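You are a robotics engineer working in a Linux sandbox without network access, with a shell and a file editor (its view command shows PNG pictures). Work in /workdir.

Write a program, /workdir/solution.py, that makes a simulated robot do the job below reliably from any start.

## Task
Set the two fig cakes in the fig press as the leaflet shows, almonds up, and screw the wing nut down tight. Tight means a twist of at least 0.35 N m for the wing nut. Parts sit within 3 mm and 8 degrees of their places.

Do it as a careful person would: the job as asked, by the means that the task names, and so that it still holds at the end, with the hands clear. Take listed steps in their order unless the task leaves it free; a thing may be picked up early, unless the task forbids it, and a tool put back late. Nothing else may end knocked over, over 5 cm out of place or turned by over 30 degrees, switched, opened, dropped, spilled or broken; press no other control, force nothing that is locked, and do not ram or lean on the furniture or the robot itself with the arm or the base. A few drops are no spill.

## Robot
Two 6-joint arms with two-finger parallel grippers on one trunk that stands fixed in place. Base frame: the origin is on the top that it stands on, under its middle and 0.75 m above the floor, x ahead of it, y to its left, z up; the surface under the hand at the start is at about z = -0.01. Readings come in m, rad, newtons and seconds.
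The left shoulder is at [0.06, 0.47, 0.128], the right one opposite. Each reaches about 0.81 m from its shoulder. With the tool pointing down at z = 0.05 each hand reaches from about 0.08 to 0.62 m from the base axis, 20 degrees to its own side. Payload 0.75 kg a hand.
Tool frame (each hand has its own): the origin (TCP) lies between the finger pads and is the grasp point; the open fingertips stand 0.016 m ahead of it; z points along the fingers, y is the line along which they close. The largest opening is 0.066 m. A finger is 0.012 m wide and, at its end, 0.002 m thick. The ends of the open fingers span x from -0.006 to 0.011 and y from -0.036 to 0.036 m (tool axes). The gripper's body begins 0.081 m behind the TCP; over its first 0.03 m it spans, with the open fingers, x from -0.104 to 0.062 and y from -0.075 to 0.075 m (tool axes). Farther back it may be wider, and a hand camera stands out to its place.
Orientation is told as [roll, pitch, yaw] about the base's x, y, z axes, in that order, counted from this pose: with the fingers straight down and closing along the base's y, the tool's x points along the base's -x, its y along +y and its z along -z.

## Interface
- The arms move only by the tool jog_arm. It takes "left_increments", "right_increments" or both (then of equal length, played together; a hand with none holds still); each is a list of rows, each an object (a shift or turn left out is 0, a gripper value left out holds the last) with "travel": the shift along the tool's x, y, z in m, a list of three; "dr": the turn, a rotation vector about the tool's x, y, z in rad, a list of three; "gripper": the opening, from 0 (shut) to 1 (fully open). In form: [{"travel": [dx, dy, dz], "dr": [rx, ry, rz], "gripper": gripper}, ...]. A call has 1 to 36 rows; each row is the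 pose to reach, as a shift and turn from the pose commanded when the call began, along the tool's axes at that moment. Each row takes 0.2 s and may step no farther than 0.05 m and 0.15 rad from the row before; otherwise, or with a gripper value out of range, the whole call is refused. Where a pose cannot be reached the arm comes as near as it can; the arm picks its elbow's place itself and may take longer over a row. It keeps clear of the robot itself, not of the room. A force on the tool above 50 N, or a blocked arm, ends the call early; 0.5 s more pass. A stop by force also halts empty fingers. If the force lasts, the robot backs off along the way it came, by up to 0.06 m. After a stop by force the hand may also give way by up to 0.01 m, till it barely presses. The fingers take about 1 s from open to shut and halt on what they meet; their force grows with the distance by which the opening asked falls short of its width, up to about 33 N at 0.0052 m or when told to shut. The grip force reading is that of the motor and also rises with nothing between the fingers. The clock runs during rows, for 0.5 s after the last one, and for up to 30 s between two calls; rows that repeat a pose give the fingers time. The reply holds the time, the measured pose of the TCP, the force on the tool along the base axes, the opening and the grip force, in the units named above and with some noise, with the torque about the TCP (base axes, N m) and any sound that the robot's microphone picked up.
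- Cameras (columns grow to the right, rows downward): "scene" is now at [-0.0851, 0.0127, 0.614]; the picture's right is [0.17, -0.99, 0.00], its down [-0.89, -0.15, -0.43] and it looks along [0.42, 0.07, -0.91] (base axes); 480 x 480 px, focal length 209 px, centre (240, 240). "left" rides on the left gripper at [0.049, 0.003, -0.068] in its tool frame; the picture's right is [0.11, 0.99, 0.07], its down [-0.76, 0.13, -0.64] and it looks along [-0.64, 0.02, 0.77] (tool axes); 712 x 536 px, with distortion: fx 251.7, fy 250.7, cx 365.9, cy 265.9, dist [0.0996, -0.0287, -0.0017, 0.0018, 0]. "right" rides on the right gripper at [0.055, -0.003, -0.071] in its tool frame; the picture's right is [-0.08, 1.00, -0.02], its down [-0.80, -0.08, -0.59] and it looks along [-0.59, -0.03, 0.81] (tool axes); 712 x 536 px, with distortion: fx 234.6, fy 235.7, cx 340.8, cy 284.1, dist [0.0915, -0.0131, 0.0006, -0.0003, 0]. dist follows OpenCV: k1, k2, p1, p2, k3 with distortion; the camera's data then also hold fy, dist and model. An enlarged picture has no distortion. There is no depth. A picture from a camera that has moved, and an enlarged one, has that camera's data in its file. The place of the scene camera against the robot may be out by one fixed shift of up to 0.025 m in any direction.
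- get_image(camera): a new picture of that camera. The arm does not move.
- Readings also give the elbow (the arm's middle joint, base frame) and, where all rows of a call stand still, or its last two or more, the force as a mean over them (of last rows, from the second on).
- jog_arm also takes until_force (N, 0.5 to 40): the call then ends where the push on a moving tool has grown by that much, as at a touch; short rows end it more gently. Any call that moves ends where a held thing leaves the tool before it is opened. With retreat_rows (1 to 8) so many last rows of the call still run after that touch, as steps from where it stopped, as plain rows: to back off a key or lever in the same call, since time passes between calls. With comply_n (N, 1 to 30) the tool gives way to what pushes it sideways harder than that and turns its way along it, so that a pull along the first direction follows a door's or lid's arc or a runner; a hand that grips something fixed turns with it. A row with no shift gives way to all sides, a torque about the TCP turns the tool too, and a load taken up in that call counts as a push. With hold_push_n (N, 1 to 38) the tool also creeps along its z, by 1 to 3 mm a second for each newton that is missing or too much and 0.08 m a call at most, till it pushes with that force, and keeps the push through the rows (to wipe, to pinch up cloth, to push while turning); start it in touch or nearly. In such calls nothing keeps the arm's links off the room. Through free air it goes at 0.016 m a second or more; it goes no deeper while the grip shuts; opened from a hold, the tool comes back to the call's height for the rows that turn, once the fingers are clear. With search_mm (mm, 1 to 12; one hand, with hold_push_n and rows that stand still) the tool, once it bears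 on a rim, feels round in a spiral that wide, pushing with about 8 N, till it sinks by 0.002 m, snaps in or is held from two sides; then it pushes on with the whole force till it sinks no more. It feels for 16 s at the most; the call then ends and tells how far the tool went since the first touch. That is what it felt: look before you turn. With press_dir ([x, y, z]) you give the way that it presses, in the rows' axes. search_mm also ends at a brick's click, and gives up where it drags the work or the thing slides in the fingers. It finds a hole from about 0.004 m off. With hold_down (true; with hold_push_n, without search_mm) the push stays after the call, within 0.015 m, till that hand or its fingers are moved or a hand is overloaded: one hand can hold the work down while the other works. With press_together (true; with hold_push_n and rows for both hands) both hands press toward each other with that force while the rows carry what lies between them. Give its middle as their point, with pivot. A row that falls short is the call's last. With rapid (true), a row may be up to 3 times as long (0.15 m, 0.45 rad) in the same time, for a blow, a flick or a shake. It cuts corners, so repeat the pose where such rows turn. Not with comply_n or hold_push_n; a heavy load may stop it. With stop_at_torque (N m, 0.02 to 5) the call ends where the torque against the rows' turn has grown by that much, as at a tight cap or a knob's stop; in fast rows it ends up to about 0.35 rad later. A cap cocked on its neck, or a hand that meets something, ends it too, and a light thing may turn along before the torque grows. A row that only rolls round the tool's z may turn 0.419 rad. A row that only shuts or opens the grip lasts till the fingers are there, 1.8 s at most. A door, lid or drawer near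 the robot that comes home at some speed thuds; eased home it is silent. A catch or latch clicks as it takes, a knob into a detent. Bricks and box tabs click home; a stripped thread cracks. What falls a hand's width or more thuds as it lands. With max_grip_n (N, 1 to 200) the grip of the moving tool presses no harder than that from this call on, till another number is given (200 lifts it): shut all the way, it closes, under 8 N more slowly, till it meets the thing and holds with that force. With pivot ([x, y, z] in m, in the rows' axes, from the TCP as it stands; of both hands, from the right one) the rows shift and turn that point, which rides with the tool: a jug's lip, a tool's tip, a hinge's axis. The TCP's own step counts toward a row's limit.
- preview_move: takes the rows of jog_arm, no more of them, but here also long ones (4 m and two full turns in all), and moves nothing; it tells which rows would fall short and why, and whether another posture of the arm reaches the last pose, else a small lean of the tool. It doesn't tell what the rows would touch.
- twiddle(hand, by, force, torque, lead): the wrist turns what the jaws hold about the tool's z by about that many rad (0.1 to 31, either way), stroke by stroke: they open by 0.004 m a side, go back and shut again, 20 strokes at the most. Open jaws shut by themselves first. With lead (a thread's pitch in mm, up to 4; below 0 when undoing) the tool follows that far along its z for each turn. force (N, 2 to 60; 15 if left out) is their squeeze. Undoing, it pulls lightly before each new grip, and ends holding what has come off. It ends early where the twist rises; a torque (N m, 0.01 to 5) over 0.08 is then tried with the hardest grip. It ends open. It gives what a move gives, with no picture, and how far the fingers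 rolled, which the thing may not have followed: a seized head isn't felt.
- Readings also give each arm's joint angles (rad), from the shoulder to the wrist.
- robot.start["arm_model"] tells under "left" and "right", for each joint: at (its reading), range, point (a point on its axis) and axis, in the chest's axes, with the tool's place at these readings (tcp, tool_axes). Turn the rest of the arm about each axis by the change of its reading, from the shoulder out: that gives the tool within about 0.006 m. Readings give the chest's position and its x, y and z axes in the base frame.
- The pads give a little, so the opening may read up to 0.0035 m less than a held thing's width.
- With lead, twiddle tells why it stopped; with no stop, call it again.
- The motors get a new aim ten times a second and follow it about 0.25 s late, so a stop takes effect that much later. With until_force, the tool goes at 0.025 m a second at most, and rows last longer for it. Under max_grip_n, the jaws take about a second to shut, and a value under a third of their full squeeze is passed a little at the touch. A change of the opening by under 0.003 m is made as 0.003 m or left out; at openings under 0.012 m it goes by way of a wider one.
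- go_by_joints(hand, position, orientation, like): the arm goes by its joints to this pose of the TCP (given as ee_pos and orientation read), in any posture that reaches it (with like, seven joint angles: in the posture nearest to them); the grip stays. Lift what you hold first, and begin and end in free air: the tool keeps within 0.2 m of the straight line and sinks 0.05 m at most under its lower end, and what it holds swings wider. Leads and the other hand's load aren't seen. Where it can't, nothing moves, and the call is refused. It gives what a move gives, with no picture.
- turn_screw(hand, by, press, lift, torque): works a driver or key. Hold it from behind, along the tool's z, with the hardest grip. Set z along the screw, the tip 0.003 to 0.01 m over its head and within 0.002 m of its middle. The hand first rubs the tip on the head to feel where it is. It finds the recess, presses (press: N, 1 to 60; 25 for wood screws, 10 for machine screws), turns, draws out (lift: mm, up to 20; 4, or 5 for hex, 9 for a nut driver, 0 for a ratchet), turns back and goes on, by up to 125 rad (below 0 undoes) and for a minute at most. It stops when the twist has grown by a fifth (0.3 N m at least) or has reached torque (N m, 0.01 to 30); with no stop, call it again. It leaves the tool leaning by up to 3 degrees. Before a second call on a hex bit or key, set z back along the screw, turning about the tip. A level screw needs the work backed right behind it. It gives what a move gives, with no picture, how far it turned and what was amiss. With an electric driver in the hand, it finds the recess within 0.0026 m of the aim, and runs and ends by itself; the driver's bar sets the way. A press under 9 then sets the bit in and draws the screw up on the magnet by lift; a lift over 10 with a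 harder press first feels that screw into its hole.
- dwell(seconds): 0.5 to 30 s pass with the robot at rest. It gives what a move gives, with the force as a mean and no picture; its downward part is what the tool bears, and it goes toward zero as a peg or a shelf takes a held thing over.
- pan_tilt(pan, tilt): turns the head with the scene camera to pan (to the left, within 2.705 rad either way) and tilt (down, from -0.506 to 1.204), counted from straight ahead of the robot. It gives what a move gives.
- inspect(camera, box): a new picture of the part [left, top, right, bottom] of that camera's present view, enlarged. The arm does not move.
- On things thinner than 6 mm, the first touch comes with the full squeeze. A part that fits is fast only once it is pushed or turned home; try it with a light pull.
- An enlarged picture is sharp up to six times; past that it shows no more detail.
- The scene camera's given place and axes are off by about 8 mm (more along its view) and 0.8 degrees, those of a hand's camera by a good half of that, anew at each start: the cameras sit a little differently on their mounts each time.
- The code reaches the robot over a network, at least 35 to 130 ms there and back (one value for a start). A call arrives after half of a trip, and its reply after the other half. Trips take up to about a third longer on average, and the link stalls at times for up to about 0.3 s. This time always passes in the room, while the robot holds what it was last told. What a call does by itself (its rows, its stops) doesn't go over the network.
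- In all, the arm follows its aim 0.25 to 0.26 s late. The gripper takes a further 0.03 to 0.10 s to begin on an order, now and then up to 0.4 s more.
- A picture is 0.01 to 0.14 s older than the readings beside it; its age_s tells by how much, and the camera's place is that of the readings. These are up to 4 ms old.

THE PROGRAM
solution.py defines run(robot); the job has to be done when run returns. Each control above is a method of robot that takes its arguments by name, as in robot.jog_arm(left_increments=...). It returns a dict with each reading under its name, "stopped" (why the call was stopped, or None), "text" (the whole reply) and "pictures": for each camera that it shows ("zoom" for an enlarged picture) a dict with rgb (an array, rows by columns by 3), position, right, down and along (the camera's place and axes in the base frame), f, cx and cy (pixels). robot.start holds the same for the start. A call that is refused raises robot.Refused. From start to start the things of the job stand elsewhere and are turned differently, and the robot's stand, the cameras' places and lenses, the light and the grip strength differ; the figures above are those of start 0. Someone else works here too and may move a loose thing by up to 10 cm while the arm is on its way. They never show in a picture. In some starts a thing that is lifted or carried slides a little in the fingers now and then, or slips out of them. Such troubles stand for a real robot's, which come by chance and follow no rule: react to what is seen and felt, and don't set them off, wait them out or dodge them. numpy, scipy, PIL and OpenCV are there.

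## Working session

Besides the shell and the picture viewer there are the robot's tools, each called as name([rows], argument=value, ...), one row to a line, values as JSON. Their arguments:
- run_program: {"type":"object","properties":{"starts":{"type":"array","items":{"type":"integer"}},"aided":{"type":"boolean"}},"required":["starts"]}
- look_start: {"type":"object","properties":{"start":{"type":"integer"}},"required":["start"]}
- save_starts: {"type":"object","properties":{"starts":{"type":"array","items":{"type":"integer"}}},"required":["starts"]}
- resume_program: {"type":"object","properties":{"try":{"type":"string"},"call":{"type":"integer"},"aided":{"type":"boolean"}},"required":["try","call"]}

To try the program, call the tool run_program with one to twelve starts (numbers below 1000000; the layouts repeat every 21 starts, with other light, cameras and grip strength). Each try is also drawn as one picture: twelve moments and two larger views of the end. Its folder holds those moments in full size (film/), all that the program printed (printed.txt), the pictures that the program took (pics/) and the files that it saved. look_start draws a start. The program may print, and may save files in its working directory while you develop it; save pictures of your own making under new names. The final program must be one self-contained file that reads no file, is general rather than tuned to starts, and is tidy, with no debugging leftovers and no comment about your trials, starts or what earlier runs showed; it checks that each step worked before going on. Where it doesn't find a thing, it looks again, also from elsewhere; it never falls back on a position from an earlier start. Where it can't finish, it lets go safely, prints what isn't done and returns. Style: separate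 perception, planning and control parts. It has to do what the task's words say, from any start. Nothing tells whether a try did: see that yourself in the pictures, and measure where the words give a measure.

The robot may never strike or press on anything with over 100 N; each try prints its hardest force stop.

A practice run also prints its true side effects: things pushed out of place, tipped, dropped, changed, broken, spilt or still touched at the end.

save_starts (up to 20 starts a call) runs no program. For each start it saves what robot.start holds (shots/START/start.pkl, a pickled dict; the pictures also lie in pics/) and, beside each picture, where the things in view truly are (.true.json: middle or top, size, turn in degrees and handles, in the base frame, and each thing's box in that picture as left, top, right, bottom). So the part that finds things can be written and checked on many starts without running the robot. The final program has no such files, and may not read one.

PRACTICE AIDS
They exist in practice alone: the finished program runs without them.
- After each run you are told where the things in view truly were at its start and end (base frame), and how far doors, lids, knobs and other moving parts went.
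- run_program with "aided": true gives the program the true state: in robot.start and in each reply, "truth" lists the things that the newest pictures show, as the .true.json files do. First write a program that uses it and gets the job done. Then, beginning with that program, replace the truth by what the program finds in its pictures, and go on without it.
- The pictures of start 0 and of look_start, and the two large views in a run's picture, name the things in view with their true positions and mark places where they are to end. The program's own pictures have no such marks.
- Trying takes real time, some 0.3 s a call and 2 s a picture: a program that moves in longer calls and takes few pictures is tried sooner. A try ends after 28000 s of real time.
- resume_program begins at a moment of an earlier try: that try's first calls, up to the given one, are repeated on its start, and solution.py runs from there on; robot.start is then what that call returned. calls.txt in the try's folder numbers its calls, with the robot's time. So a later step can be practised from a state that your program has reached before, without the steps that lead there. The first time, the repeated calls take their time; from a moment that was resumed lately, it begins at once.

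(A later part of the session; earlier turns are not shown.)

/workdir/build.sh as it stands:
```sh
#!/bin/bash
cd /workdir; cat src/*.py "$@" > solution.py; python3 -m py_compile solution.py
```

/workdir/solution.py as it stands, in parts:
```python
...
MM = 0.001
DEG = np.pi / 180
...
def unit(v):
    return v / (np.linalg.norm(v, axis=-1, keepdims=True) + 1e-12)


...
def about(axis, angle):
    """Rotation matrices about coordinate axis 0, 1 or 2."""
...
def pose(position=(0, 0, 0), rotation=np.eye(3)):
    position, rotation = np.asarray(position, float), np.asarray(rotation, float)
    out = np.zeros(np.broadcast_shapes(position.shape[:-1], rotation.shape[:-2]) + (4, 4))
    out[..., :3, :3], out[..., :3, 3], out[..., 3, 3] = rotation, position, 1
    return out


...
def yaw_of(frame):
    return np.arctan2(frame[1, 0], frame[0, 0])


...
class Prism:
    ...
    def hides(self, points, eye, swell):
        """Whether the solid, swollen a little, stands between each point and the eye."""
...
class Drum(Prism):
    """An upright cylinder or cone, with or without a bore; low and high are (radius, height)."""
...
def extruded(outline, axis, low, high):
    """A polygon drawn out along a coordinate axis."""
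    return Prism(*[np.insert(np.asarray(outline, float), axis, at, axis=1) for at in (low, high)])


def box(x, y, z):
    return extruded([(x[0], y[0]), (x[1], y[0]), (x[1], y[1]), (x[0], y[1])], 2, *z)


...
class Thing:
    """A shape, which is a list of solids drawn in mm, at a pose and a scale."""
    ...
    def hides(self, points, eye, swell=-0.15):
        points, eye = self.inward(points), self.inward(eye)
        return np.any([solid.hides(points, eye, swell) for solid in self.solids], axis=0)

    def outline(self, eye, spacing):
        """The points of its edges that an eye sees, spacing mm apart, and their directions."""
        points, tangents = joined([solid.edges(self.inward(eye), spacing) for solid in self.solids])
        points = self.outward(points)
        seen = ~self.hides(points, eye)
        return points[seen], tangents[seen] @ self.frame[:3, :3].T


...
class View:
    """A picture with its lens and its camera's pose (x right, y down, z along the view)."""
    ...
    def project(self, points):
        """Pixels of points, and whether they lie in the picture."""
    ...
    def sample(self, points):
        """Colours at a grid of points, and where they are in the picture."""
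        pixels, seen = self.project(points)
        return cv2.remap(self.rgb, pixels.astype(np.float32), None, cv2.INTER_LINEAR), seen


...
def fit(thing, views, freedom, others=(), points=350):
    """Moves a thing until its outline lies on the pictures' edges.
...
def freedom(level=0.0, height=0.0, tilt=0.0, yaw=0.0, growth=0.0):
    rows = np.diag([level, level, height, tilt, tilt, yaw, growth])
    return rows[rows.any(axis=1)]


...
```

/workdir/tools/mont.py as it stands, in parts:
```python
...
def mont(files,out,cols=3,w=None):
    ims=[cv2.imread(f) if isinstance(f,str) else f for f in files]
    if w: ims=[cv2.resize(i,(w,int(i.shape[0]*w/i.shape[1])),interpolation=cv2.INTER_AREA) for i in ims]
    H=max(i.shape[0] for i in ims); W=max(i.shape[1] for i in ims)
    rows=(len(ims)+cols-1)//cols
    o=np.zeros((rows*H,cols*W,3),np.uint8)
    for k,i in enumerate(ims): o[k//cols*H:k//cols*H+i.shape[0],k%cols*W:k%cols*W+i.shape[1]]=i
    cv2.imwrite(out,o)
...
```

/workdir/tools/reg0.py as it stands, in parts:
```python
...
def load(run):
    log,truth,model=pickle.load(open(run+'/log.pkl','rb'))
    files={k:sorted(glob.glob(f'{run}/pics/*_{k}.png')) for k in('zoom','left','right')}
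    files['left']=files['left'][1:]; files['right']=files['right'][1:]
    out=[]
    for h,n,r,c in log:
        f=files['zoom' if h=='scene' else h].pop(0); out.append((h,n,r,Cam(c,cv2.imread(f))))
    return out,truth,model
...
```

```bash
cd /workdir && cat src/50_control.py exp/common.py exp/e3.py tools/mont.py tools/grid.py
```

```text
# ======================================================================================
# Control
# ======================================================================================

class Arm:
    """Moves one arm to true poses, making up for its joints' zero errors, sag and friction.

    Each joint is aimed past its wanted angle by its sag and, in the way that it moves, its
    friction. What error the readings still show is trimmed out: in height by the whole arm,
    sideways by the wrist alone, whose joints stick least.
    """

    OPENING = 0.066
    MOST_ROWS = 36

    def __init__(self, robot, hand):
        self.robot, self.hand = robot, hand
        self.kin = Kinematics(robot.start["arm_model"][hand], robot.start["chest position"])
        self.offsets = np.zeros(6)
        self._read(robot.start)
        self._start_afresh()
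        self.aim = self.read.copy()

    def _read(self, reply):
        self.reply = reply
        rotation = Rotation.from_euler("xyz", self.reading("orientation")).as_matrix() @ TOOL_DOWN
        self.read = self.kin.solve(pose(self.reading("ee_pos"), rotation))

    def _start_afresh(self):
        self.wanted = self.read.copy()
        self.way = np.zeros(6)
        self.wrist_trim = np.zeros(6)
        self.height_trim = 0.0
        self.aim = self._aim_for(self.wanted)

    def reading(self, name):
        return np.array(self.reply[f"{self.hand}_{name}"])

    @property
    def angles(self):
        return self.read + self.offsets

    @property
    def tool(self):
        return self.kin.tool(self.angles)

    @property
    def goal(self):
        """The true pose that the tool was last sent to."""
        return self.kin.tool(self.wanted + self.offsets)

    @property
    def width(self):
        return float(self.reading("grip_width"))

    def _aim_for(self, wanted):
        self.way = np.clip(self.way + (wanted - self.wanted) / 0.002, -1, 1)
        self.wanted = wanted
        tool = self.kin.tool(wanted)
        lever = np.linalg.norm((tool[:3, 3] - 0.15 * tool[:3, 2] - self.kin.shoulder)[:2])
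        sag = np.array([0, -38 * lever, -10, 0, 0, 0]) * 1e-3
        friction = np.array([2, 26 * lever, 5, 0.5, 1.5, 1.5]) * 1e-3
        trimmed = self.kin.solve(raised(tool, self.height_trim))
        trimmed = wanted if np.isnan(trimmed).any() else trimmed
        return trimmed + sag + self.way * friction + self.wrist_trim

    def _jog(self, rows, **options):
        self._read(self.robot.jog_arm(**{f"{self.hand}_increments": rows}, **options))
        return self.reply["stopped"]

    def _play(self, path, **options):
        begin = inverse(self.kin.tool(self.aim))
        aims = np.array([self._aim_for(wanted) for wanted in path])
        stopped = self._jog([{"travel": step[:3, 3].tolist(), "dr": turn_vector(step[:3, :3]).tolist()}
                             for step in begin @ self.kin.tool(aims)], **options)
        self.aim = aims[-1]
        if stopped:
            self._start_afresh()
            raise Trouble(f"the {self.hand} arm was stopped: {stopped}")

    def jump(self, target):
        """Goes through free air by the robot's own planner; after that the aim is known exactly."""
        self._start_afresh()
        self.aim = self._aim_for(self.kin.solve(target) - self.offsets)
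        told = self.kin.tool(self.aim)
        orientation = Rotation.from_matrix(told[:3, :3] @ TOOL_DOWN).as_euler("xyz")
        self._read(self.robot.go_by_joints(hand=self.hand, position=told[:3, 3].tolist(),
                                           orientation=orientation.tolist()))

    def follow(self, path, pace=0.03):
        """Goes along a list of true joint angles, easing in and out; pace is the longest row."""
        path = np.vstack([self.wanted, path - self.offsets])
        tools = self.kin.tool(path)
        steps = inverse(tools[:-1]) @ tools[1:]
        effort = np.maximum(np.linalg.norm(steps[:, :3, 3], axis=1) / pace,
                            np.linalg.norm(turn_vector(steps[:, :3, :3]), axis=1) / 0.1)
        along = np.concatenate([[0], np.cumsum(effort + 1e-9)])
        calls = int(along[-1] // (self.MOST_ROWS - 4)) + 1
        for begin, end in itertools.pairwise(np.linspace(0, along[-1], calls + 1)):
            count = int(np.ceil(end - begin + min(2, end - begin)))
            speed = np.minimum(np.minimum(np.arange(count), np.arange(count)[::-1]) + 1, 3)
            marks = begin + (end - begin) * np.cumsum(speed) / speed.sum()
            self._play(np.stack([np.interp(marks, along, column) for column in path.T], axis=1))

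    def slide(self, target, pace=0.012):
        """Goes straight to a true pose."""
        step = inverse(self.goal) @ target
        shares = np.linspace(0, 1, 13)[1:, None]
        turns = Rotation.from_rotvec(shares * turn_vector(step[:3, :3])).as_matrix()
        path = self.kin.solve(self.goal @ pose(shares * step[:3, 3], turns))
        if self.kin.spare(path - self.offsets).min() < 0:
            raise Trouble(f"the {self.hand} arm does not reach")
        self.follow(path, pace)

    def miss(self):
        return self.goal[:3, 3] - self.tool[:3, 3]

    def trim(self, sideways=0.7, upward=0.7):
        """Takes a share of the present miss into the aim of the moves to come."""
        miss = self.miss()
        swings = (self.kin.tool(self.angles + 1e-4 * np.eye(6)[3:5])[:, :2, 3] - self.tool[:2, 3]) / 1e-4
        self.wrist_trim[3:5] += sideways * np.linalg.solve(swings.T, miss[:2])
        self.wrist_trim = np.clip(self.wrist_trim, -0.025, 0.025)
        self.height_trim = np.clip(self.height_trim + upward * miss[2], -12 * MM, 12 * MM)

    def settle(self, target, within=0.5 * MM, tries=5):
        """Goes to a true pose in free air and trims until the readings agree with it."""
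        for _ in range(tries):
            self.slide(target)
            if np.linalg.norm(self.miss() * (1, 1, 0.6)) < within:
                break
            self.trim()

    def open_to(self, width):
        self._jog([{"gripper": float(np.clip(width / self.OPENING, 0, 1))}] * 2)

    def grip(self, force):
        self._jog([{"gripper": 0.0}] * 4, max_grip_n=force)


import pickle, time
np.set_printoptions(precision=2, suppress=True, linewidth=200)
def down(p, yaw, lean=0.0, roll=0.0):
    return pose(p, about(2, yaw) @ about(0, roll) @ about(1, -lean) @ TOOL_DOWN)
def park(arm, jump=False):
    s = np.sign(arm.kin.shoulder[1]); T = down([0.24, s*0.47, 0.32], 0)
    if jump: arm.jump(T)
    else: arm.follow(np.linspace(arm.angles, arm.kin.solve(T), 12)[1:], 0.04)
def goq(arm, T): arm.follow(np.linspace(arm.angles, arm.kin.solve(T), 12)[1:], 0.04)
SAVE = {}
def calibrate(robot):
    arms = {h: Arm(robot, h) for h in HANDS}
    for a in arms.values(): park(a, True)
    r = robot.get_image(camera='scene'); whole = View(r['pictures']['scene']); SAVE['truth'] = r.get('truth'); SAVE['whole'] = r['pictures']['scene']
    SAVE['start'] = {k: v for k, v in robot.start.items() if k != 'pictures'}
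    px, _ = whole.project(np.array([[x, y, 0] for x, y in ((-0.12, -0.4), (-0.12, 0.4), (0.2,0.6),(0.2,-0.6),(0.72, -0.55), (0.72, 0.7))]))
    lo = np.maximum(px.min(0), 0); hi = np.minimum(px.max(0), 480); n = np.ceil((hi-lo-6)/94).astype(int)
    pics = []
    for v in np.linspace(lo[1], hi[1]-100, n[1]).astype(int):
        for u in np.linspace(lo[0], hi[0]-100, n[0]).astype(int):
            pics.append(robot.inspect(camera='scene', box=[int(u), int(v), int(u)+100, int(v)+100])['pictures']['zoom'])
    SAVE['tiles'] = pics; SAVE['shots'] = []
    t0 = time.process_time()
    cal = Calibration({h: a.kin for h, a in arms.items()}, [View(p) for p in pics])
    for h, a in arms.items():
        s = np.sign(a.kin.shoulder[1])
        for az, rad, z, yaw, lean, roll in ((65,.3,.24,0,-20,0),(75,.46,.24,0,0,0),(55,.42,.24,70,-10,-10),(75,.36,.24,150,0,0),(60,.22,.24,60,10,-15),
                                         (80,.25,.23,-40,20,15),(55,.34,.24,-90,-20,0),(70,.47,.24,-160,-20,0),(70,.5,.24,-60,5,15)):
            az = -s*az*DEG; p = a.kin.shoulder*[1,1,0] + [rad*np.cos(az), rad*np.sin(az), z]
            T = down(p, az + s*yaw*DEG, lean*DEG, s*roll*DEG)
            if a.kin.spare(a.kin.solve(T)) < 0.1: print('skip', h, rad); continue
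            goq(a, T); robot.dwell(seconds=0.5)
            pic = robot.get_image(camera=h)['pictures'][h]
            SAVE['shots'].append((h, a.read, pic, a.width))
            ok = cal.add(h, a.read, View(pic))
            if not ok: print('no match', h, rad)
        park(a)
    res = cal.polish()
    print('cpu', time.process_time()-t0, 'matches', [len(m[0]) for m in cal.matches.values()], 'rms', res.fun.std()/0.3)
    print('table', cal.table*1000, 'scene', cal.errors[:3]*1000, cal.errors[3:6]/DEG)
    for h, a in arms.items():
        a.offsets = cal.offsets(h); print(h, a.offsets/DEG, cal._arm_errors(h)[6:9]*1000, cal._arm_errors(h)[9:]/DEG)
    SAVE['errors'] = cal.errors; SAVE['table'] = cal.table; SAVE['scene'] = cal.scene_camera; SAVE['mount'] = {h: cal.mount(h) for h in HANDS}
    return arms, cal, whole
def run(robot):
    import sys; sys.stdout = open('out.txt','w')
    try:
        arms, cal, whole = calibrate(robot); SAVE['views'] = V = []
        def shot(h, tag, P, r):
            a = arms[h]; robot.dwell(seconds=0.5)
            v = View(robot.start['pictures'][h], cal.hand_camera(h, a.read))
            px, _ = v.project(P + r*np.array([[1,0,0],[-1,0,0],[0,1,0],[0,-1,0]])@v.frame[:3,:3].T)
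            c = px.mean(0); s = max(np.abs(px-c).max(), 45); box = np.clip(np.r_[c-[s*1.33,s], c+[s*1.33,s]], 0, [712,536,712,536])
            pic = robot.inspect(camera=h, box=[int(b) for b in box])['pictures']['zoom']
            V.append((tag, h, pic, cal.hand_camera(h, cal.angles_at(h, View(pic))), {k: (x.tool, x.width) for k, x in arms.items()}))
        done = set()
        for i, t in enumerate(SAVE['truth']):
            if t['name'] in done or t['name'] in ('leaflet','stoneware crock'): continue
            if t['name']=='wooden follower' and 'f' not in done: done.add('f'); continue
            done.add(t['name']); P = np.array(t['centre']); h = 'left' if P[1] > 0 else 'right'; a = arms[h]
            d = P - a.kin.shoulder; az = np.arctan2(d[1], d[0]); big = t['size'][0] > 0.1
            for yaw, back in ((0,0.0),(-100,0.0),(100,0.0),(0,-0.05),(30,0.03)):
                y = az+yaw*DEG; z = 0.21 if t['name']=='press base' else (0.11 if big else 0.07)
                T = down([P[0]-back*np.cos(y), P[1]-back*np.sin(y), z], y)
                if a.kin.spare(a.kin.solve(T)) < 0.1: print('skip', t['name']); continue
                if a.tool[2,3] > 0.3:
                    rr = min(np.hypot(*d[:2]), 0.45); goq(a, down(a.kin.shoulder*[1,1,0]+[rr*np.cos(az), rr*np.sin(az), 0.26], az))
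                goq(a, T); shot(h, i, P, np.linalg.norm(t['size'])*0.55)
            goq(a, down(a.kin.shoulder*[1,1,0]+[rr*np.cos(az), rr*np.sin(az), 0.26], az)); park(a)
        L, R = arms['left'], arms['right']
        goq(R, down([0.2,-0.12,0.28], 1.5, 50*DEG))
        for w in (0.066, 0.02):
            for yaw in (0, 90, 165, -45):
                goq(L, down([0.21,0.1,0.3], -1.57+yaw*DEG)); L.open_to(w)
                shot('right', 'grip', L.tool[:3,3]+[0,0,0.07], 0.14); shot('right', 'tip', L.tool[:3,3]+[0,0,0.03], 0.07)
            shot('left', 'own', L.tool[:3,3], 0.05)
    finally:
        pickle.dump(SAVE, open('save.pkl', 'wb')); sys.stdout.flush()
import sys, cv2, numpy as np
def mont(files,out,cols=3,w=None):
    ims=[cv2.imread(f) if isinstance(f,str) else f for f in files]
    if w: ims=[cv2.resize(i,(w,int(i.shape[0]*w/i.shape[1])),interpolation=cv2.INTER_AREA) for i in ims]
    H=max(i.shape[0] for i in ims); W=max(i.shape[1] for i in ims)
    rows=(len(ims)+cols-1)//cols
    o=np.zeros((rows*H,cols*W,3),np.uint8)
    for k,i in enumerate(ims): o[k//cols*H:k//cols*H+i.shape[0],k%cols*W:k%cols*W+i.shape[1]]=i
    cv2.imwrite(out,o)
if __name__=='__main__':
    mont(sys.argv[4:],sys.argv[1],int(sys.argv[2]),int(sys.argv[3]) or None)
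import cv2,numpy as np
def plane(v,T,o,a,b,ra,rb,px=4,step=10,gam=1.0):
    """picture on the plane o + s a + t b (mm, in frame T); s to the right, t downward"""
    s,t=np.meshgrid(np.arange(ra[0],ra[1],1/px),np.arange(rb[0],rb[1],1/px))
    P=(np.array(o)+s[...,None]*np.array(a)+t[...,None]*np.array(b))*1e-3
    im,_=v.sample(P@T[:3,:3].T+T[:3,3]); im=(255*(im[...,::-1]/255.)**gam).astype(np.uint8).copy(); g=im.copy()
    for x in range(int(np.ceil(ra[0]/step))*step,ra[1],step):
        cv2.line(g,(int((x-ra[0])*px),0),(int((x-ra[0])*px),9999),(255,255,0) if x else (0,0,255),1)
    for y in range(int(np.ceil(rb[0]/step))*step,rb[1],step):
        cv2.line(g,(0,int((y-rb[0])*px)),(9999,int((y-rb[0])*px)),(255,255,0) if y else (0,0,255),1)
    im=cv2.addWeighted(im,.72,g,.28,0)
    for x in range(int(np.ceil(ra[0]/step))*step,ra[1],step): cv2.putText(im,str(x),(int((x-ra[0])*px)+1,10),0,.33,(255,0,0),1)
    for y in range(int(np.ceil(rb[0]/step))*step,rb[1],step): cv2.putText(im,str(y),(0,int((y-rb[0])*px)-1),0,.33,(255,0,0),1)
    return im
```

```bash
cd /workdir && ls start0/pics shots/0 shots/0/pics runs/010_start19 pics | head -100; cat shots/0/pics/000_scene.true.json | head -c 5000
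```

```text
pics:
a.png
b.png
m1.png
mos.png

runs/010_start19:
calls.txt
film
film.png
out.txt
pics
printed.txt
save.pkl
solution.py

shots/0:
pics
start.pkl

shots/0/pics:
000_left.json
000_left.png
000_left.true.json
000_right.json
000_right.png
000_right.true.json
000_scene.json
000_scene.png
000_scene.true.json

start0/pics:
000_left.json
000_left.png
000_right.json
000_right.png
000_scene.json
000_scene.png
{"time_s": 0.0, "things": [{"name": "press base", "centre": [0.302, 0.119, 0.076], "size": [0.254, 0.112, 0.17], "yaw": -84.0, "tilt": 0, "foot_top_z": [-0.01, 0.161], "box": [189, 180, 268, 231]}, {"name": "steel mould", "centre": [0.205, 0.388, 0.015], "size": [0.06, 0.06, 0.049], "yaw": -125.0, "tilt": 0, "foot_top_z": [-0.01, 0.039], "box": [128, 214, 154, 237]}, {"name": "fig cake", "centre": [0.346, 0.408, 0.015], "size": [0.051, 0.051, 0.028], "yaw": 51.0, "tilt": 0, "foot_top_z": [0.0, 0.029], "box": [142, 182, 159, 198]}, {"name": "wooden follower", "centre": [0.328, -0.108, 0.014], "size": [0.052, 0.052, 0.047], "yaw": -84.0, "tilt": 0, "foot_top_z": [-0.01, 0.037], "box": [289, 205, 306, 224]}, {"name": "steel mould", "centre": [0.107, 0.297, 0.015], "size": [0.06, 0.06, 0.049], "yaw": -99.0, "tilt": 0, "foot_top_z": [-0.01, 0.039], "box": [145, 245, 171, 270]}, {"name": "fig cake", "centre": [0.321, 0.305, 0.015], "size": [0.051, 0.051, 0.028], "yaw": -9.0, "tilt": 0, "foot_top_z": [0.0, 0.029], "box": [168, 192, 185, 208]}, {"name": "wooden follower", "centre": [0.234, -0.223, 0.014], "size": [0.052, 0.052, 0.047], "yaw": 12.0, "tilt": 0, "foot_top_z": [-0.01, 0.037], "box": [323, 236, 346, 255]}, {"name": "press bar", "centre": [0.491, -0.098, -0.001], "size": [0.203, 0.02, 0.018], "yaw": -126.0, "tilt": 0, "foot_top_z": [-0.01, 0.009], "box": [278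, 162, 321, 197]}, {"name": "press spring", "centre": [0.124, 0.021, 0.014], "size": [0.018, 0.017, 0.031], "yaw": 63.0, "tilt": 0, "foot_top_z": [-0.002, 0.029], "box": [248, 262, 254, 271]}, {"name": "brass washer", "centre": [0.122, -0.06, 0.013], "size": [0.026, 0.025, 0.005], "yaw": 80.0, "tilt": 0, "foot_top_z": [0.011, 0.016], "box": [274, 267, 283, 276]}, {"name": "wing nut", "centre": [0.104, -0.13, 0.012], "size": [0.055, 0.02, 0.026], "yaw": -176.0, "tilt": 0, "foot_top_z": [-0.002, 0.025], "box": [298, 272, 306, 291]}, {"name": "peg board", "centre": [0.122, -0.06, 0.003], "size": [0.203, 0.081, 0.024], "yaw": -83.0, "tilt": 0, "foot_top_z": [-0.01, 0.015], "box": [243, 259, 313, 289]}, {"name": "leaflet", "centre": [0.527, 0.45, 0.133], "size": [0.453, 0.208, 0.286], "yaw": -84.0, "tilt": 0, "foot_top_z": [-0.01, 0.276], "box": [52, 63, 217, 179]}, {"name": "fig board", "centre": [0.325, 0.373, -0.005], "size": [0.181, 0.088, 0.01], "yaw": -99.0, "tilt": 0, "foot_top_z": [-0.01, 0.0], "box": [131, 184, 188, 217]}]}
```

View /workdir/start0/pics/000_scene.png

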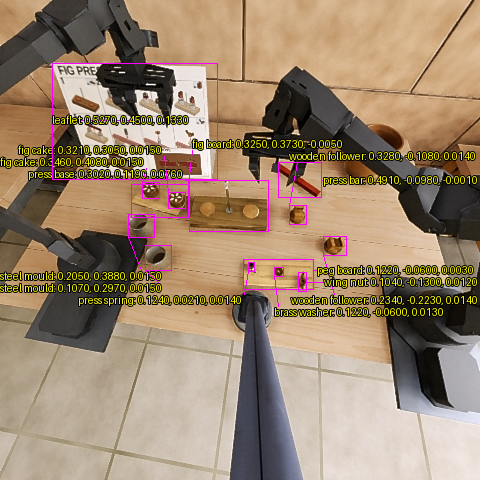

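```bash
cd /workdir && cat > /tmp/l.py <<'E'
import sys; sys.path[:0]=['/workdir','/workdir/tools']
from solution import *
from mont import mont
ims=[]
for r in ('007_start8','007_start9','007_start10','010_start19'):
    S=pickle.load(open(f'runs/{r}/save.pkl','rb'))
    t=[t for t in S['truth'] if t['name']=='leaflet'][0]
    V=[View(p) for p in S['tiles']]
    c=np.array(t['centre']); e=V[0].eye; z=unit(c-e); x=about(2,t['yaw']*DEG)[:,0]; y=unit(np.cross(z,x))
    s,u=np.meshgrid(np.linspace(-.26,.26,900),np.linspace(-.19,.16,620))
    P=c+s[...,None]*x+u[...,None]*y
    im=np.zeros(P.shape,np.uint8)
    for v in V:
        a,m=v.sample(P); im[m]=a[m]
    ims.append(im[...,::-1])
mont(ims,'pics/a.png',2)
E
python3 /tmp/l.py
```

```text
Traceback (most recent call last):
  File "/tmp/l.py", line 7, in <module>
    t=[t for t in S['truth'] if t['name']=='leaflet'][0]
      ~~~~~~~~~~~~~~~~~~~~~~~~~~~~~~~~~~~~~~~~~~~~~~~^^^
IndexError: list index out of range
```

View /workdir/pics/a.png

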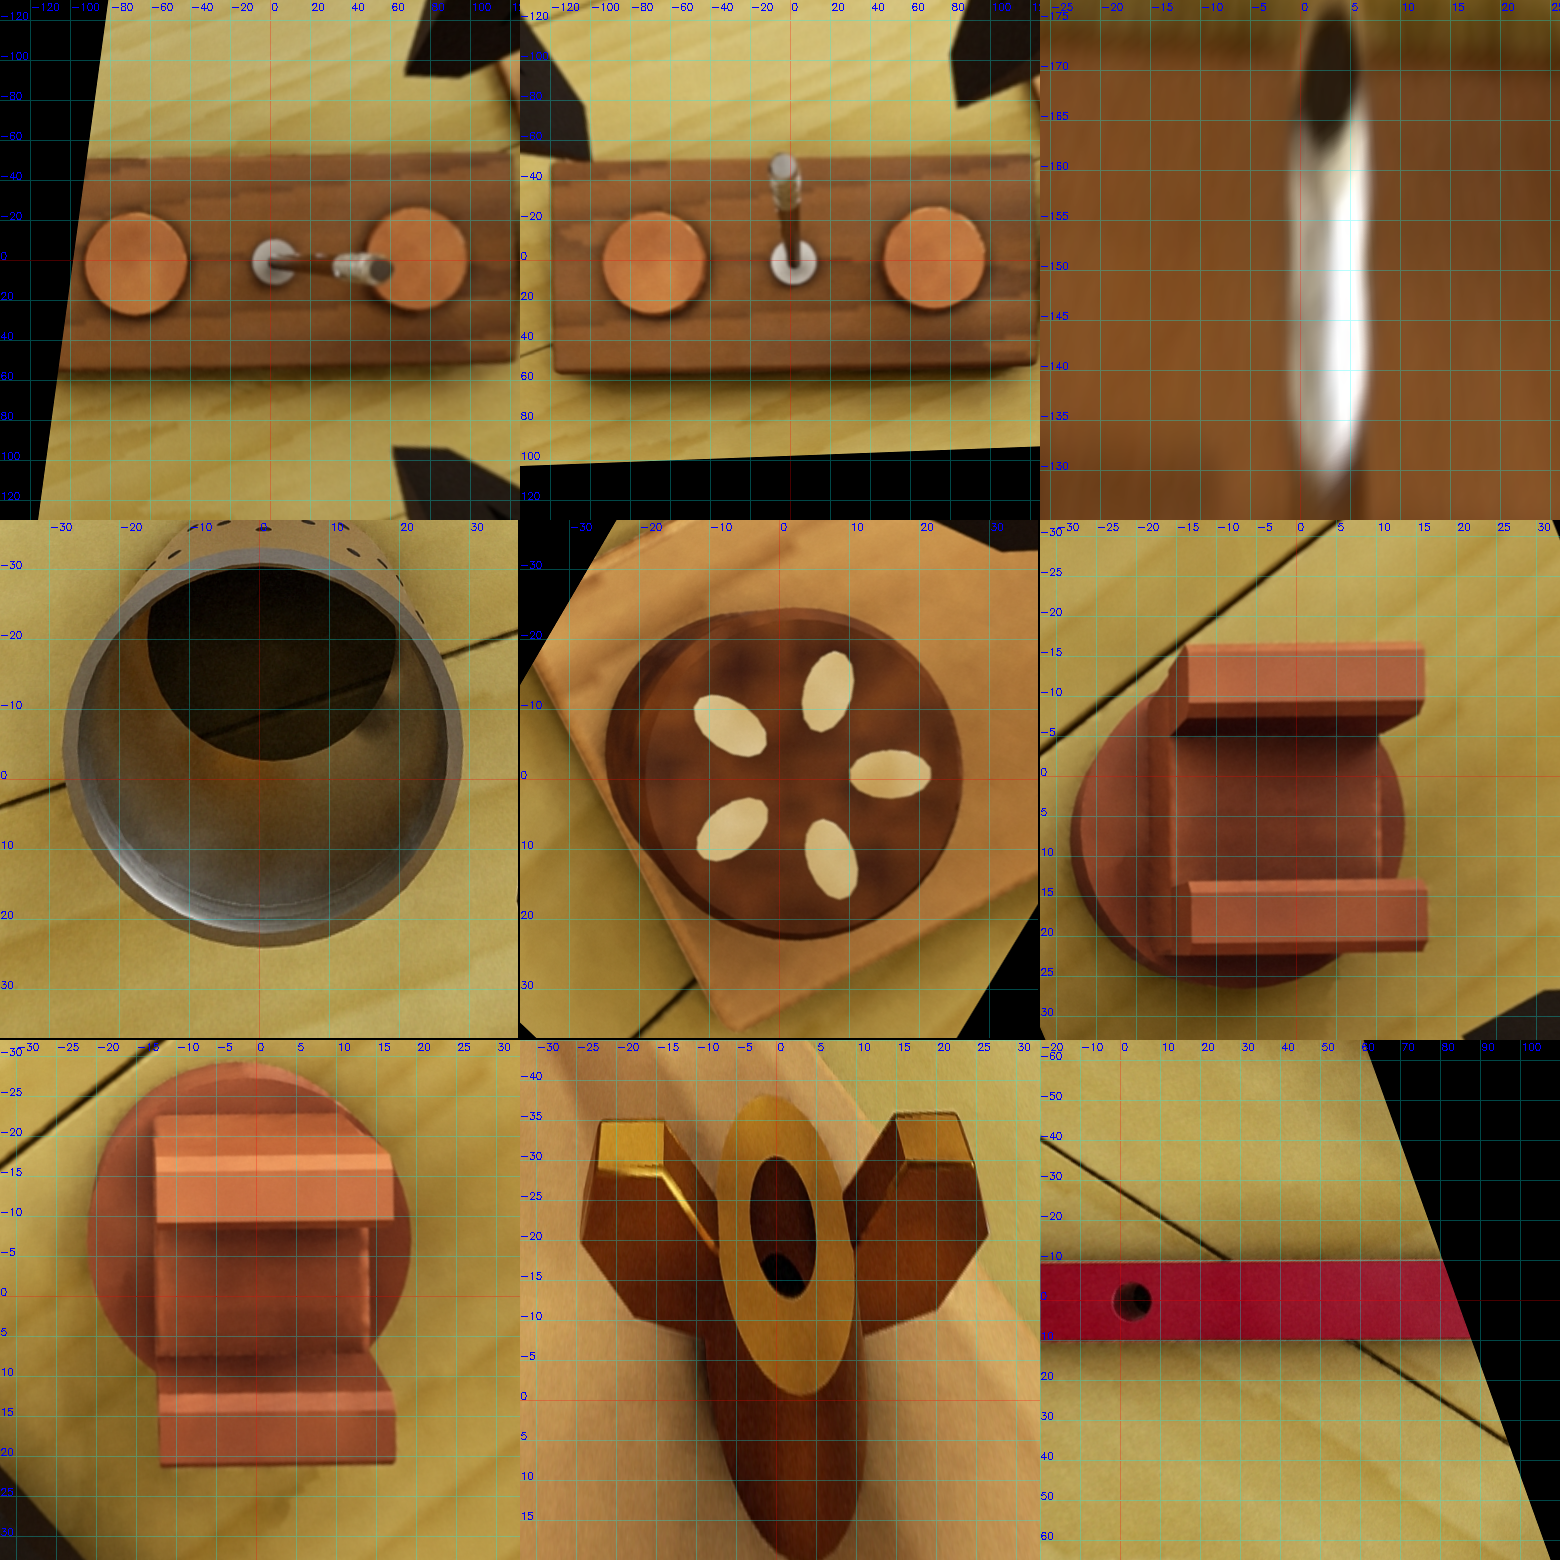

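```bash
cd /workdir && cat > tools/data.py <<'E'
import json,glob,pickle,numpy as np
def truth(n):
    """all things of a layout, merged from all saved starts of it"""
    out=[]
    for d in sorted(glob.glob('/workdir/shots/*')):
        if int(d.split('/')[-1])%21!=n%21: continue
        for c in ('scene','left','right'):
            for t in json.load(open(f'{d}/pics/000_{c}.true.json'))['things']:
                if not any(o['name']==t['name'] and np.linalg.norm(np.subtract(o['centre'],t['centre']))<0.03 for o in out): out.append(t)
    return out
E
sed -i "s/t=\[t for t in S\['truth'\] if/import data; t=[t for t in data.truth(int(r.split('start')[1])) if/" /tmp/l.py; python3 /tmp/l.py; python3 - <<'E'
import sys; sys.path[:0]=['/workdir/tools']
import data
for n in range(20):
    T=data.truth(n); print(n,len(T),[ (t['centre'],t['size'],t['yaw']) for t in T if t['name'] in('leaflet',)], [ (t['name'][:5],t['centre'][:2]) for t in T if t['name'] not in('leaflet','press base','steel mould','fig cake','wooden follower','press bar','press spring','brass washer','wing nut','peg board','fig board')])
E
```

```text
0 15 [([0.527, 0.45, 0.133], [0.453, 0.208, 0.286], -84.0)] [('stone', [0.583, -0.338])]
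1 15 [([0.484, 0.513, 0.121], [0.412, 0.189, 0.26], -73.0)] [('stone', [0.539, -0.238])]
2 14 [([0.66, 0.288, 0.12], [0.412, 0.189, 0.26], -97.0)] []
3 15 [([0.567, 0.291, 0.124], [0.403, 0.185, 0.254], -111.0)] [('stone', [0.401, -0.458])]
4 15 [([0.608, 0.321, 0.133], [0.435, 0.199, 0.275], -91.0)] [('stone', [0.428, -0.37])]
5 15 [([0.498, 0.332, 0.121], [0.407, 0.187, 0.257], -92.0)] [('stone', [0.415, -0.457])]
6 15 [([0.536, 0.462, 0.13], [0.435, 0.199, 0.275], -95.0)] [('stone', [0.581, -0.303])]
7 15 [([0.584, 0.355, 0.12], [0.39, 0.179, 0.246], -92.0)] [('stone', [0.585, -0.284])]
8 15 [([0.517, 0.387, 0.129], [0.43, 0.197, 0.272], -100.0)] [('stone', [0.62, -0.318])]
9 14 [([0.666, 0.286, 0.128], [0.408, 0.187, 0.258], -87.0)] []
10 15 [([0.469, 0.268, 0.128], [0.427, 0.196, 0.27], -99.0)] [('stone', [0.477, -0.489])]
11 13 [([0.497, 0.266, 0.129], [0.42, 0.192, 0.265], -107.0)] []
12 15 [([0.653, 0.228, 0.115], [0.389, 0.178, 0.246], -112.0)] [('stone', [0.457, -0.501])]
13 14 [([0.543, 0.382, 0.131], [0.441, 0.202, 0.279], -79.0)] [('stone', [0.517, -0.367])]
14 14 [([0.574, 0.372, 0.12], [0.407, 0.186, 0.257], -97.0)] []
15 15 [([0.528, 0.404, 0.122], [0.389, 0.178, 0.246], -68.0)] [('stone', [0.644, -0.339])]
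16 14 [([0.562, 0.307, 0.132], [0.447, 0.205, 0.282], -105.0)] []
17 15 [([0.428, 0.476, 0.127], [0.424, 0.194, 0.268], -84.0)] [('stone', [0.589, -0.271])]
18 14 [([0.591, 0.284, 0.132], [0.422, 0.193, 0.267], -74.0)] []
19 15 [([0.595, 0.411, 0.116], [0.398, 0.182, 0.251], -84.0)] [('stone', [0.627, -0.278])]
```

View /workdir/pics/a.png

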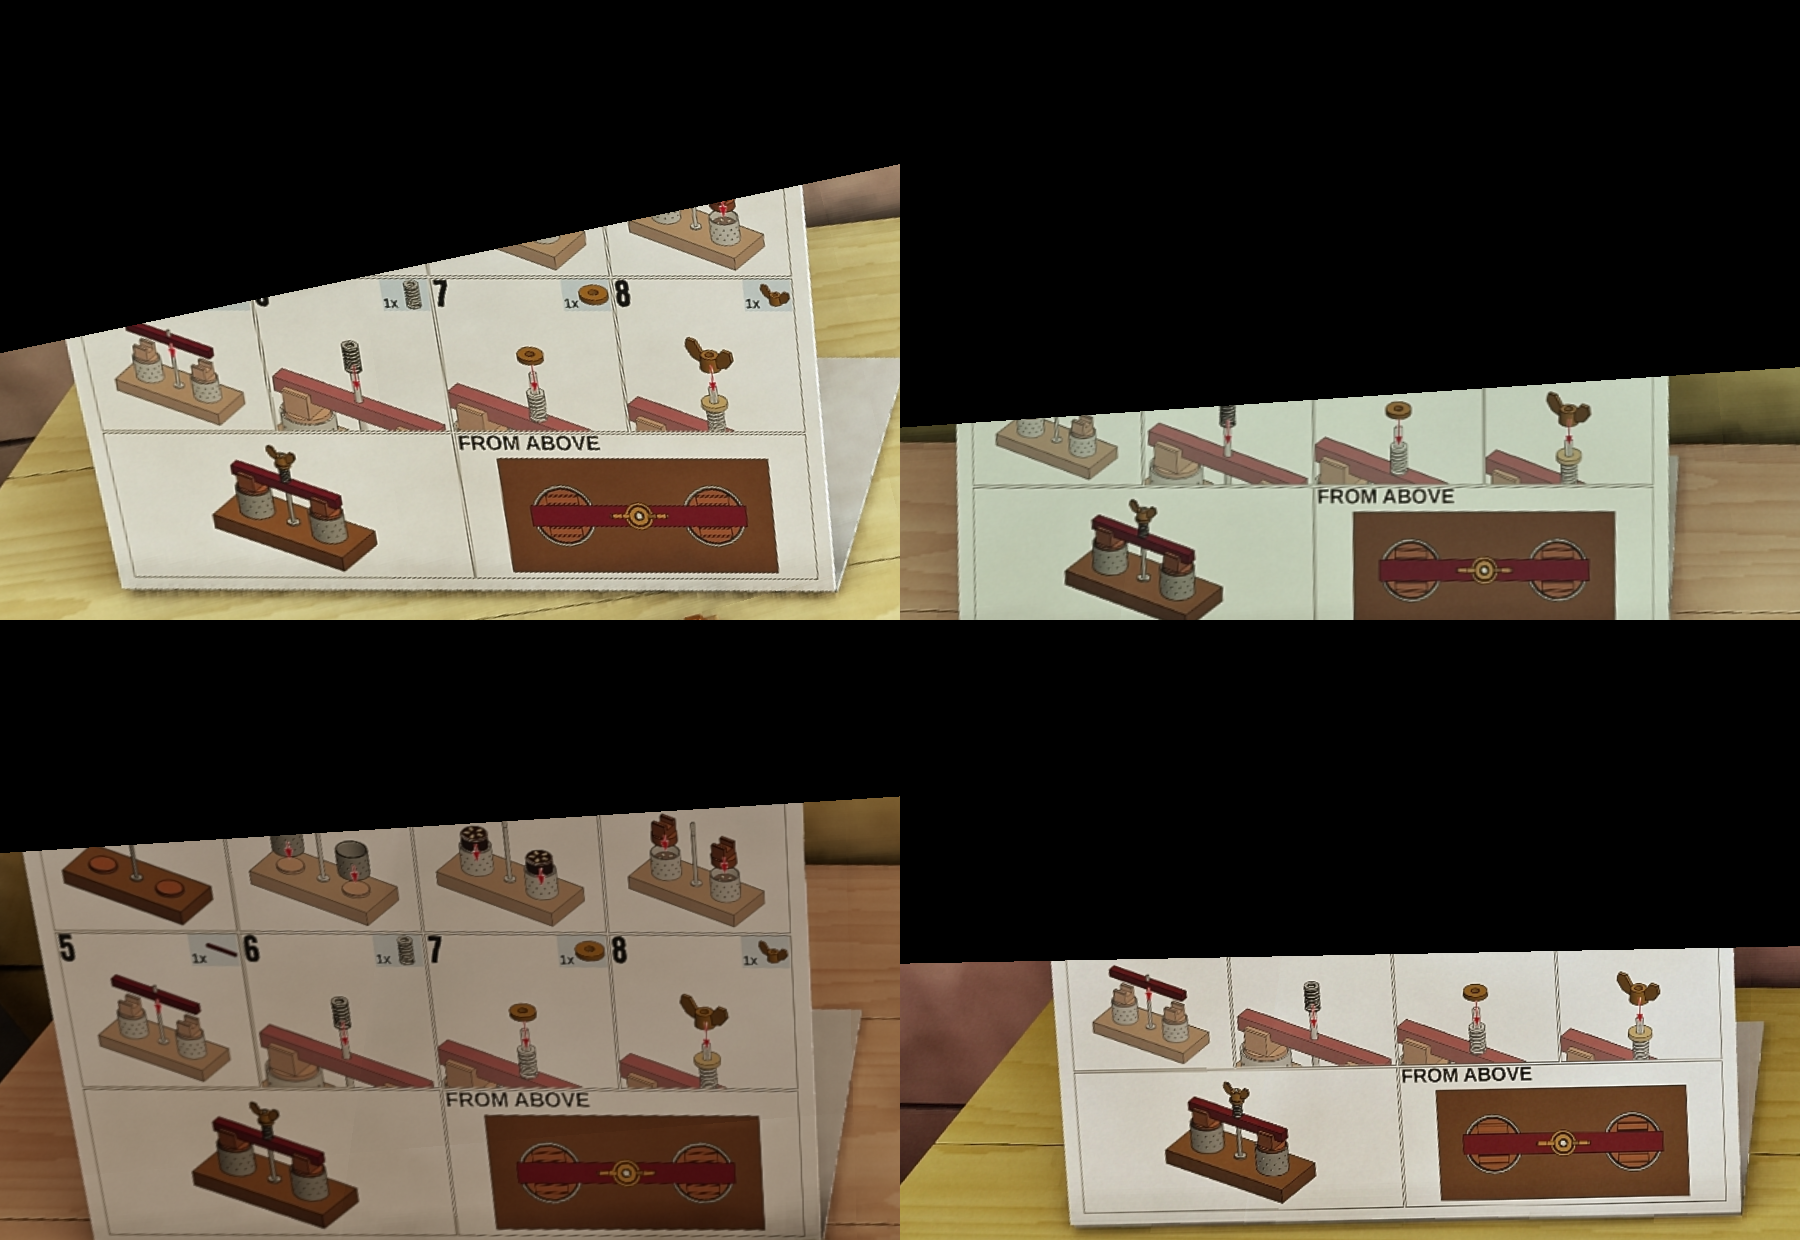

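```bash
cd /workdir && cat > src/10_parts.py <<'E'
def both_sides(outline):
    return [np.array(outline) * (side, 1) for side in (1, -1)]


PLATE_TOP, BOSS_TOP, BOSS_X, STUD_TOP = 30, 35, 70, 167

SHAPES = {
    "base": [box((-125, 125), (-55, 55), (0, PLATE_TOP)),
             Drum((25.5, PLATE_TOP), (25.5, BOSS_TOP), x=BOSS_X, foot_shows=False),
             Drum((25.5, PLATE_TOP), (25.5, BOSS_TOP), x=-BOSS_X, foot_shows=False),
             Drum((11.5, PLATE_TOP), (11.5, 34), foot_shows=False),
             Drum((3.4, 34), (3.4, 133), foot_shows=False),
             Drum((4, 133), (4, 163), foot_shows=False),
             Drum((4, 163), (3, STUD_TOP), foot_shows=False)],
    "mould": [Drum((29.4, 0), (29.4, 48), bore=27.2)],
    "cake": [Drum((25, 0), (25, 25.5)), Drum((25, 25.5), (22.5, 28), foot_shows=False)],
    "follower": [Drum((25.5, 0), (25.5, 13)), box((-15, 15), (-20.5, 20.5), (13, 29))] + [
        extruded(cheek, 0, -15, 15)
        for cheek in both_sides([(10.7, 29), (20.5, 29), (20.5, 44.5), (19, 46), (12.2, 46), (10.7, 44.5)])],
    "bar": [box((-100, 100), (-10, 10), (0, 18)), Drum((4.8, 17), (4.8, 18), foot_shows=False)],
    "spring": [Drum((8.7, 0), (8.7, 30), bore=4.7)],
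    "washer": [Drum((13, 0), (13, 5), bore=4.5)],
    "nut": [Drum((10, 0), (8.3, 18), bore=4.1)] + [
        extruded(wing, 1, -1.65, 1.65)
        for wing in both_sides([(8, 4), (19, 7), (27, 16), (24.5, 26), (16, 26), (8, 15)])],
    "peg board": [box((-100, 100), (-40, 40), (0, 8))],
    "fig board": [box((-89, 89), (-43, 43), (0, 10))],
}


E
./build.sh exp/common.py exp/e3.py
cat > tools/draw.py <<'E'
import cv2,numpy as np
def draw(v,things,others=(),gam=0.8,col=(0,255,0),sp=1.0,im=None):
    if im is None: im=(255*(v.rgb[...,::-1]/255.)**gam).astype(np.uint8).copy()
    for t in things:
        p,_=t.outline(v.eye,sp); px,s=v.project(p)
        for o in list(others)+list(things):
            if o is not t: s&=~o.hides(p,v.eye)
        for u in px[s]: cv2.circle(im,tuple(int(x) for x in np.round(u*16)),14,col,-1,cv2.LINE_AA,4)
    return im
E
cat > /tmp/f.py <<'E'
import sys; sys.path[:0]=['/workdir','/workdir/tools']
from solution import *
from mont import mont
from draw import draw
S=pickle.load(open('runs/010_start19/save.pkl','rb'))
K={0:'base',1:'mould',2:'cake',6:'follower',7:'bar',8:'spring',9:'washer',10:'nut',11:'peg board',12:'fig board'}
ims=[]
for i,k in K.items():
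    t=S['truth'][i]; T=pose(t['centre'][:2]+[t['foot_top_z'][0]],about(2,t['yaw']*DEG))
    V=[View(p,f) for tag,h,p,f,_ in S['views'] if tag==i]
    th=Thing(k,SHAPES[k],T,0.996)
    t0=time.process_time()
    a=fit(th,V,freedom(3*MM,2*MM,0,2*DEG))
    print(k,[h for tag,h,*_ in S['views'] if tag==i][0],'all',(a.position-th.position)/MM,round((yaw_of(a.frame)-yaw_of(T))/DEG,2),round(a.quality,2),'cpu',round(time.process_time()-t0,2))
    for j,v in enumerate(V):
        b=fit(a,[v],freedom(3*MM,0,0,2*DEG)); print('    ',(b.position-a.position)/MM,round((yaw_of(b.frame)-yaw_of(a.frame))/DEG,2),round(b.quality,2))
        if j in(0,1) and i<11: ims.append(draw(v,[b],sp=2 if i in (0,7) else 1))
mont(ims,'pics/a.png',4,480)
E
python3 /tmp/f.py; cat runs/010_start19/out.txt
```

```text
base left all [ 1.98 -1.92 -4.78] -1.09 0.4 cpu 0.86
     [-0.21 -0.07  0.  ] 0.13 0.47
     [-0.61  0.61  0.  ] 0.66 0.41
     [0.38 0.12 0.  ] -0.01 0.47
     [-0.26 -0.34  0.  ] 0.19 0.45
     [ 0.17 -0.26  0.  ] -0.05 0.47
mould right all [-3.16 -1.66 -1.69] -0.0 0.61 cpu 0.75
     [0.19 0.04 0.  ] 0.0 0.75
     [-0.27 -0.05  0.  ] -0.0 0.63
     [-0.08  0.03  0.  ] 0.0 0.74
     [ 0.1  -0.14  0.  ] 0.0 0.72
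     [0.05 0.14 0.  ] -0.0 0.66
cake left all [ 3.34 -3.   -2.54] -0.0 0.36 cpu 0.78
     [ 0.15 -0.08  0.  ] -0.0 0.5
     [-0.34  0.13  0.  ] 0.0 0.43
     [0.5  0.64 0.  ] -0.0 0.45
     [-0.1  -0.04  0.  ] -0.0 0.43
     [ 0.39 -0.02  0.  ] -0.0 0.45
follower left all [ 3.91 -0.07 -0.45] -0.62 0.29 cpu 0.8
     [-1.09 -0.35 -0.  ] -0.22 0.38
     [-0.7   1.01 -0.  ] -0.53 0.33
     [ 0.13  0.05 -0.  ] 0.02 0.4
     [-1.43  0.27 -0.  ] -1.07 0.3
     [ 1.22 -1.2  -0.  ] -0.07 0.32
bar right all [-1.14 -2.61 -1.62] -0.34 0.63 cpu 0.5
     [ 0.29 -0.19 -0.  ] -0.08 0.6
     [ 0.03 -0.03 -0.  ] 0.08 0.71
     [ 0.    0.37 -0.  ] -0.18 0.68
     [-0.03  0.09 -0.  ] 0.03 0.81
spring right all [-1.08  0.92 -0.73] -0.0 0.55 cpu 0.7
     [0.13 0.08 0.  ] -0.0 0.67
     [-0.24 -0.33  0.  ] -0.0 0.72
     [-0.08  0.19  0.  ] 0.0 0.76
     [ 0.18 -0.09  0.  ] 0.0 0.88
     [-0.16 -0.2   0.  ] 0.0 0.72
washer right all [-2.23  1.23 -0.84] -0.0 0.73 cpu 0.7
     [ 0.16 -0.13  0.  ] -0.0 0.9
     [-0.09 -0.01  0.  ] -0.0 0.85
     [-0.03  0.09  0.  ] 0.0 0.89
     [ 0.35 -0.04  0.  ] 0.0 0.9
     [-0.05  0.04  0.  ] -0.0 0.91
nut right all [-4.34  1.39 -2.03] -0.83 0.42 cpu 0.85
     [ 0.37 -0.23 -0.  ] 0.27 0.5
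     [ 0.12 -0.03 -0.  ] 0.51 0.5
     [-0.   -0.07 -0.  ] 0.11 0.44
     [ 0.73  0.81 -0.  ] 0.03 0.51
     [ 0.76  0.3  -0.  ] 0.47 0.44
peg board left all [ 6.59 -1.53 -2.58] -0.49 0.22 cpu 0.77
     [-6.04 -2.03  0.  ] 0.03 0.27
     [ 0.88 -2.64  0.  ] 0.01 0.29
     [ 0.39 -0.07  0.  ] 0.25 0.27
     [ 0.25 -1.08  0.  ] -0.15 0.31
     [-6.77 -4.95  0.  ] -0.02 0.28
fig board right all [-0.47 -0.22 -6.9 ] 1.13 0.34 cpu 0.76
     [ 0.07 -2.07  0.  ] -0.05 0.44
     [-0.29  3.04  0.  ] 0.09 0.42
     [1.09 1.89 0.  ] 0.06 0.48
     [ 1.07 -2.6   0.  ] 0.0 0.56
     [ 0.47 -1.24  0.  ] 0.0 0.47
cpu 20.217716498999998 matches [220, 149, 185, 200, 144, 115, 296, 336, 158, 310, 145, 236, 198, 160, 113, 234, 297, 230] rms 0.6895089441989749
table -9.599522439358445 scene [-19.66   9.26 -15.92] [-0.09 -0.38  1.19]
left [-0.65  0.06  0.42  0.12 -2.    0.38] [ 2.13  5.94 -8.48] [-0.49  0.3   0.23]
right [-1.57  0.1   0.06  2.75  1.95  1.87] [-0.74 -3.18 -8.36] [0.14 0.4  0.34]
skip press bar
```

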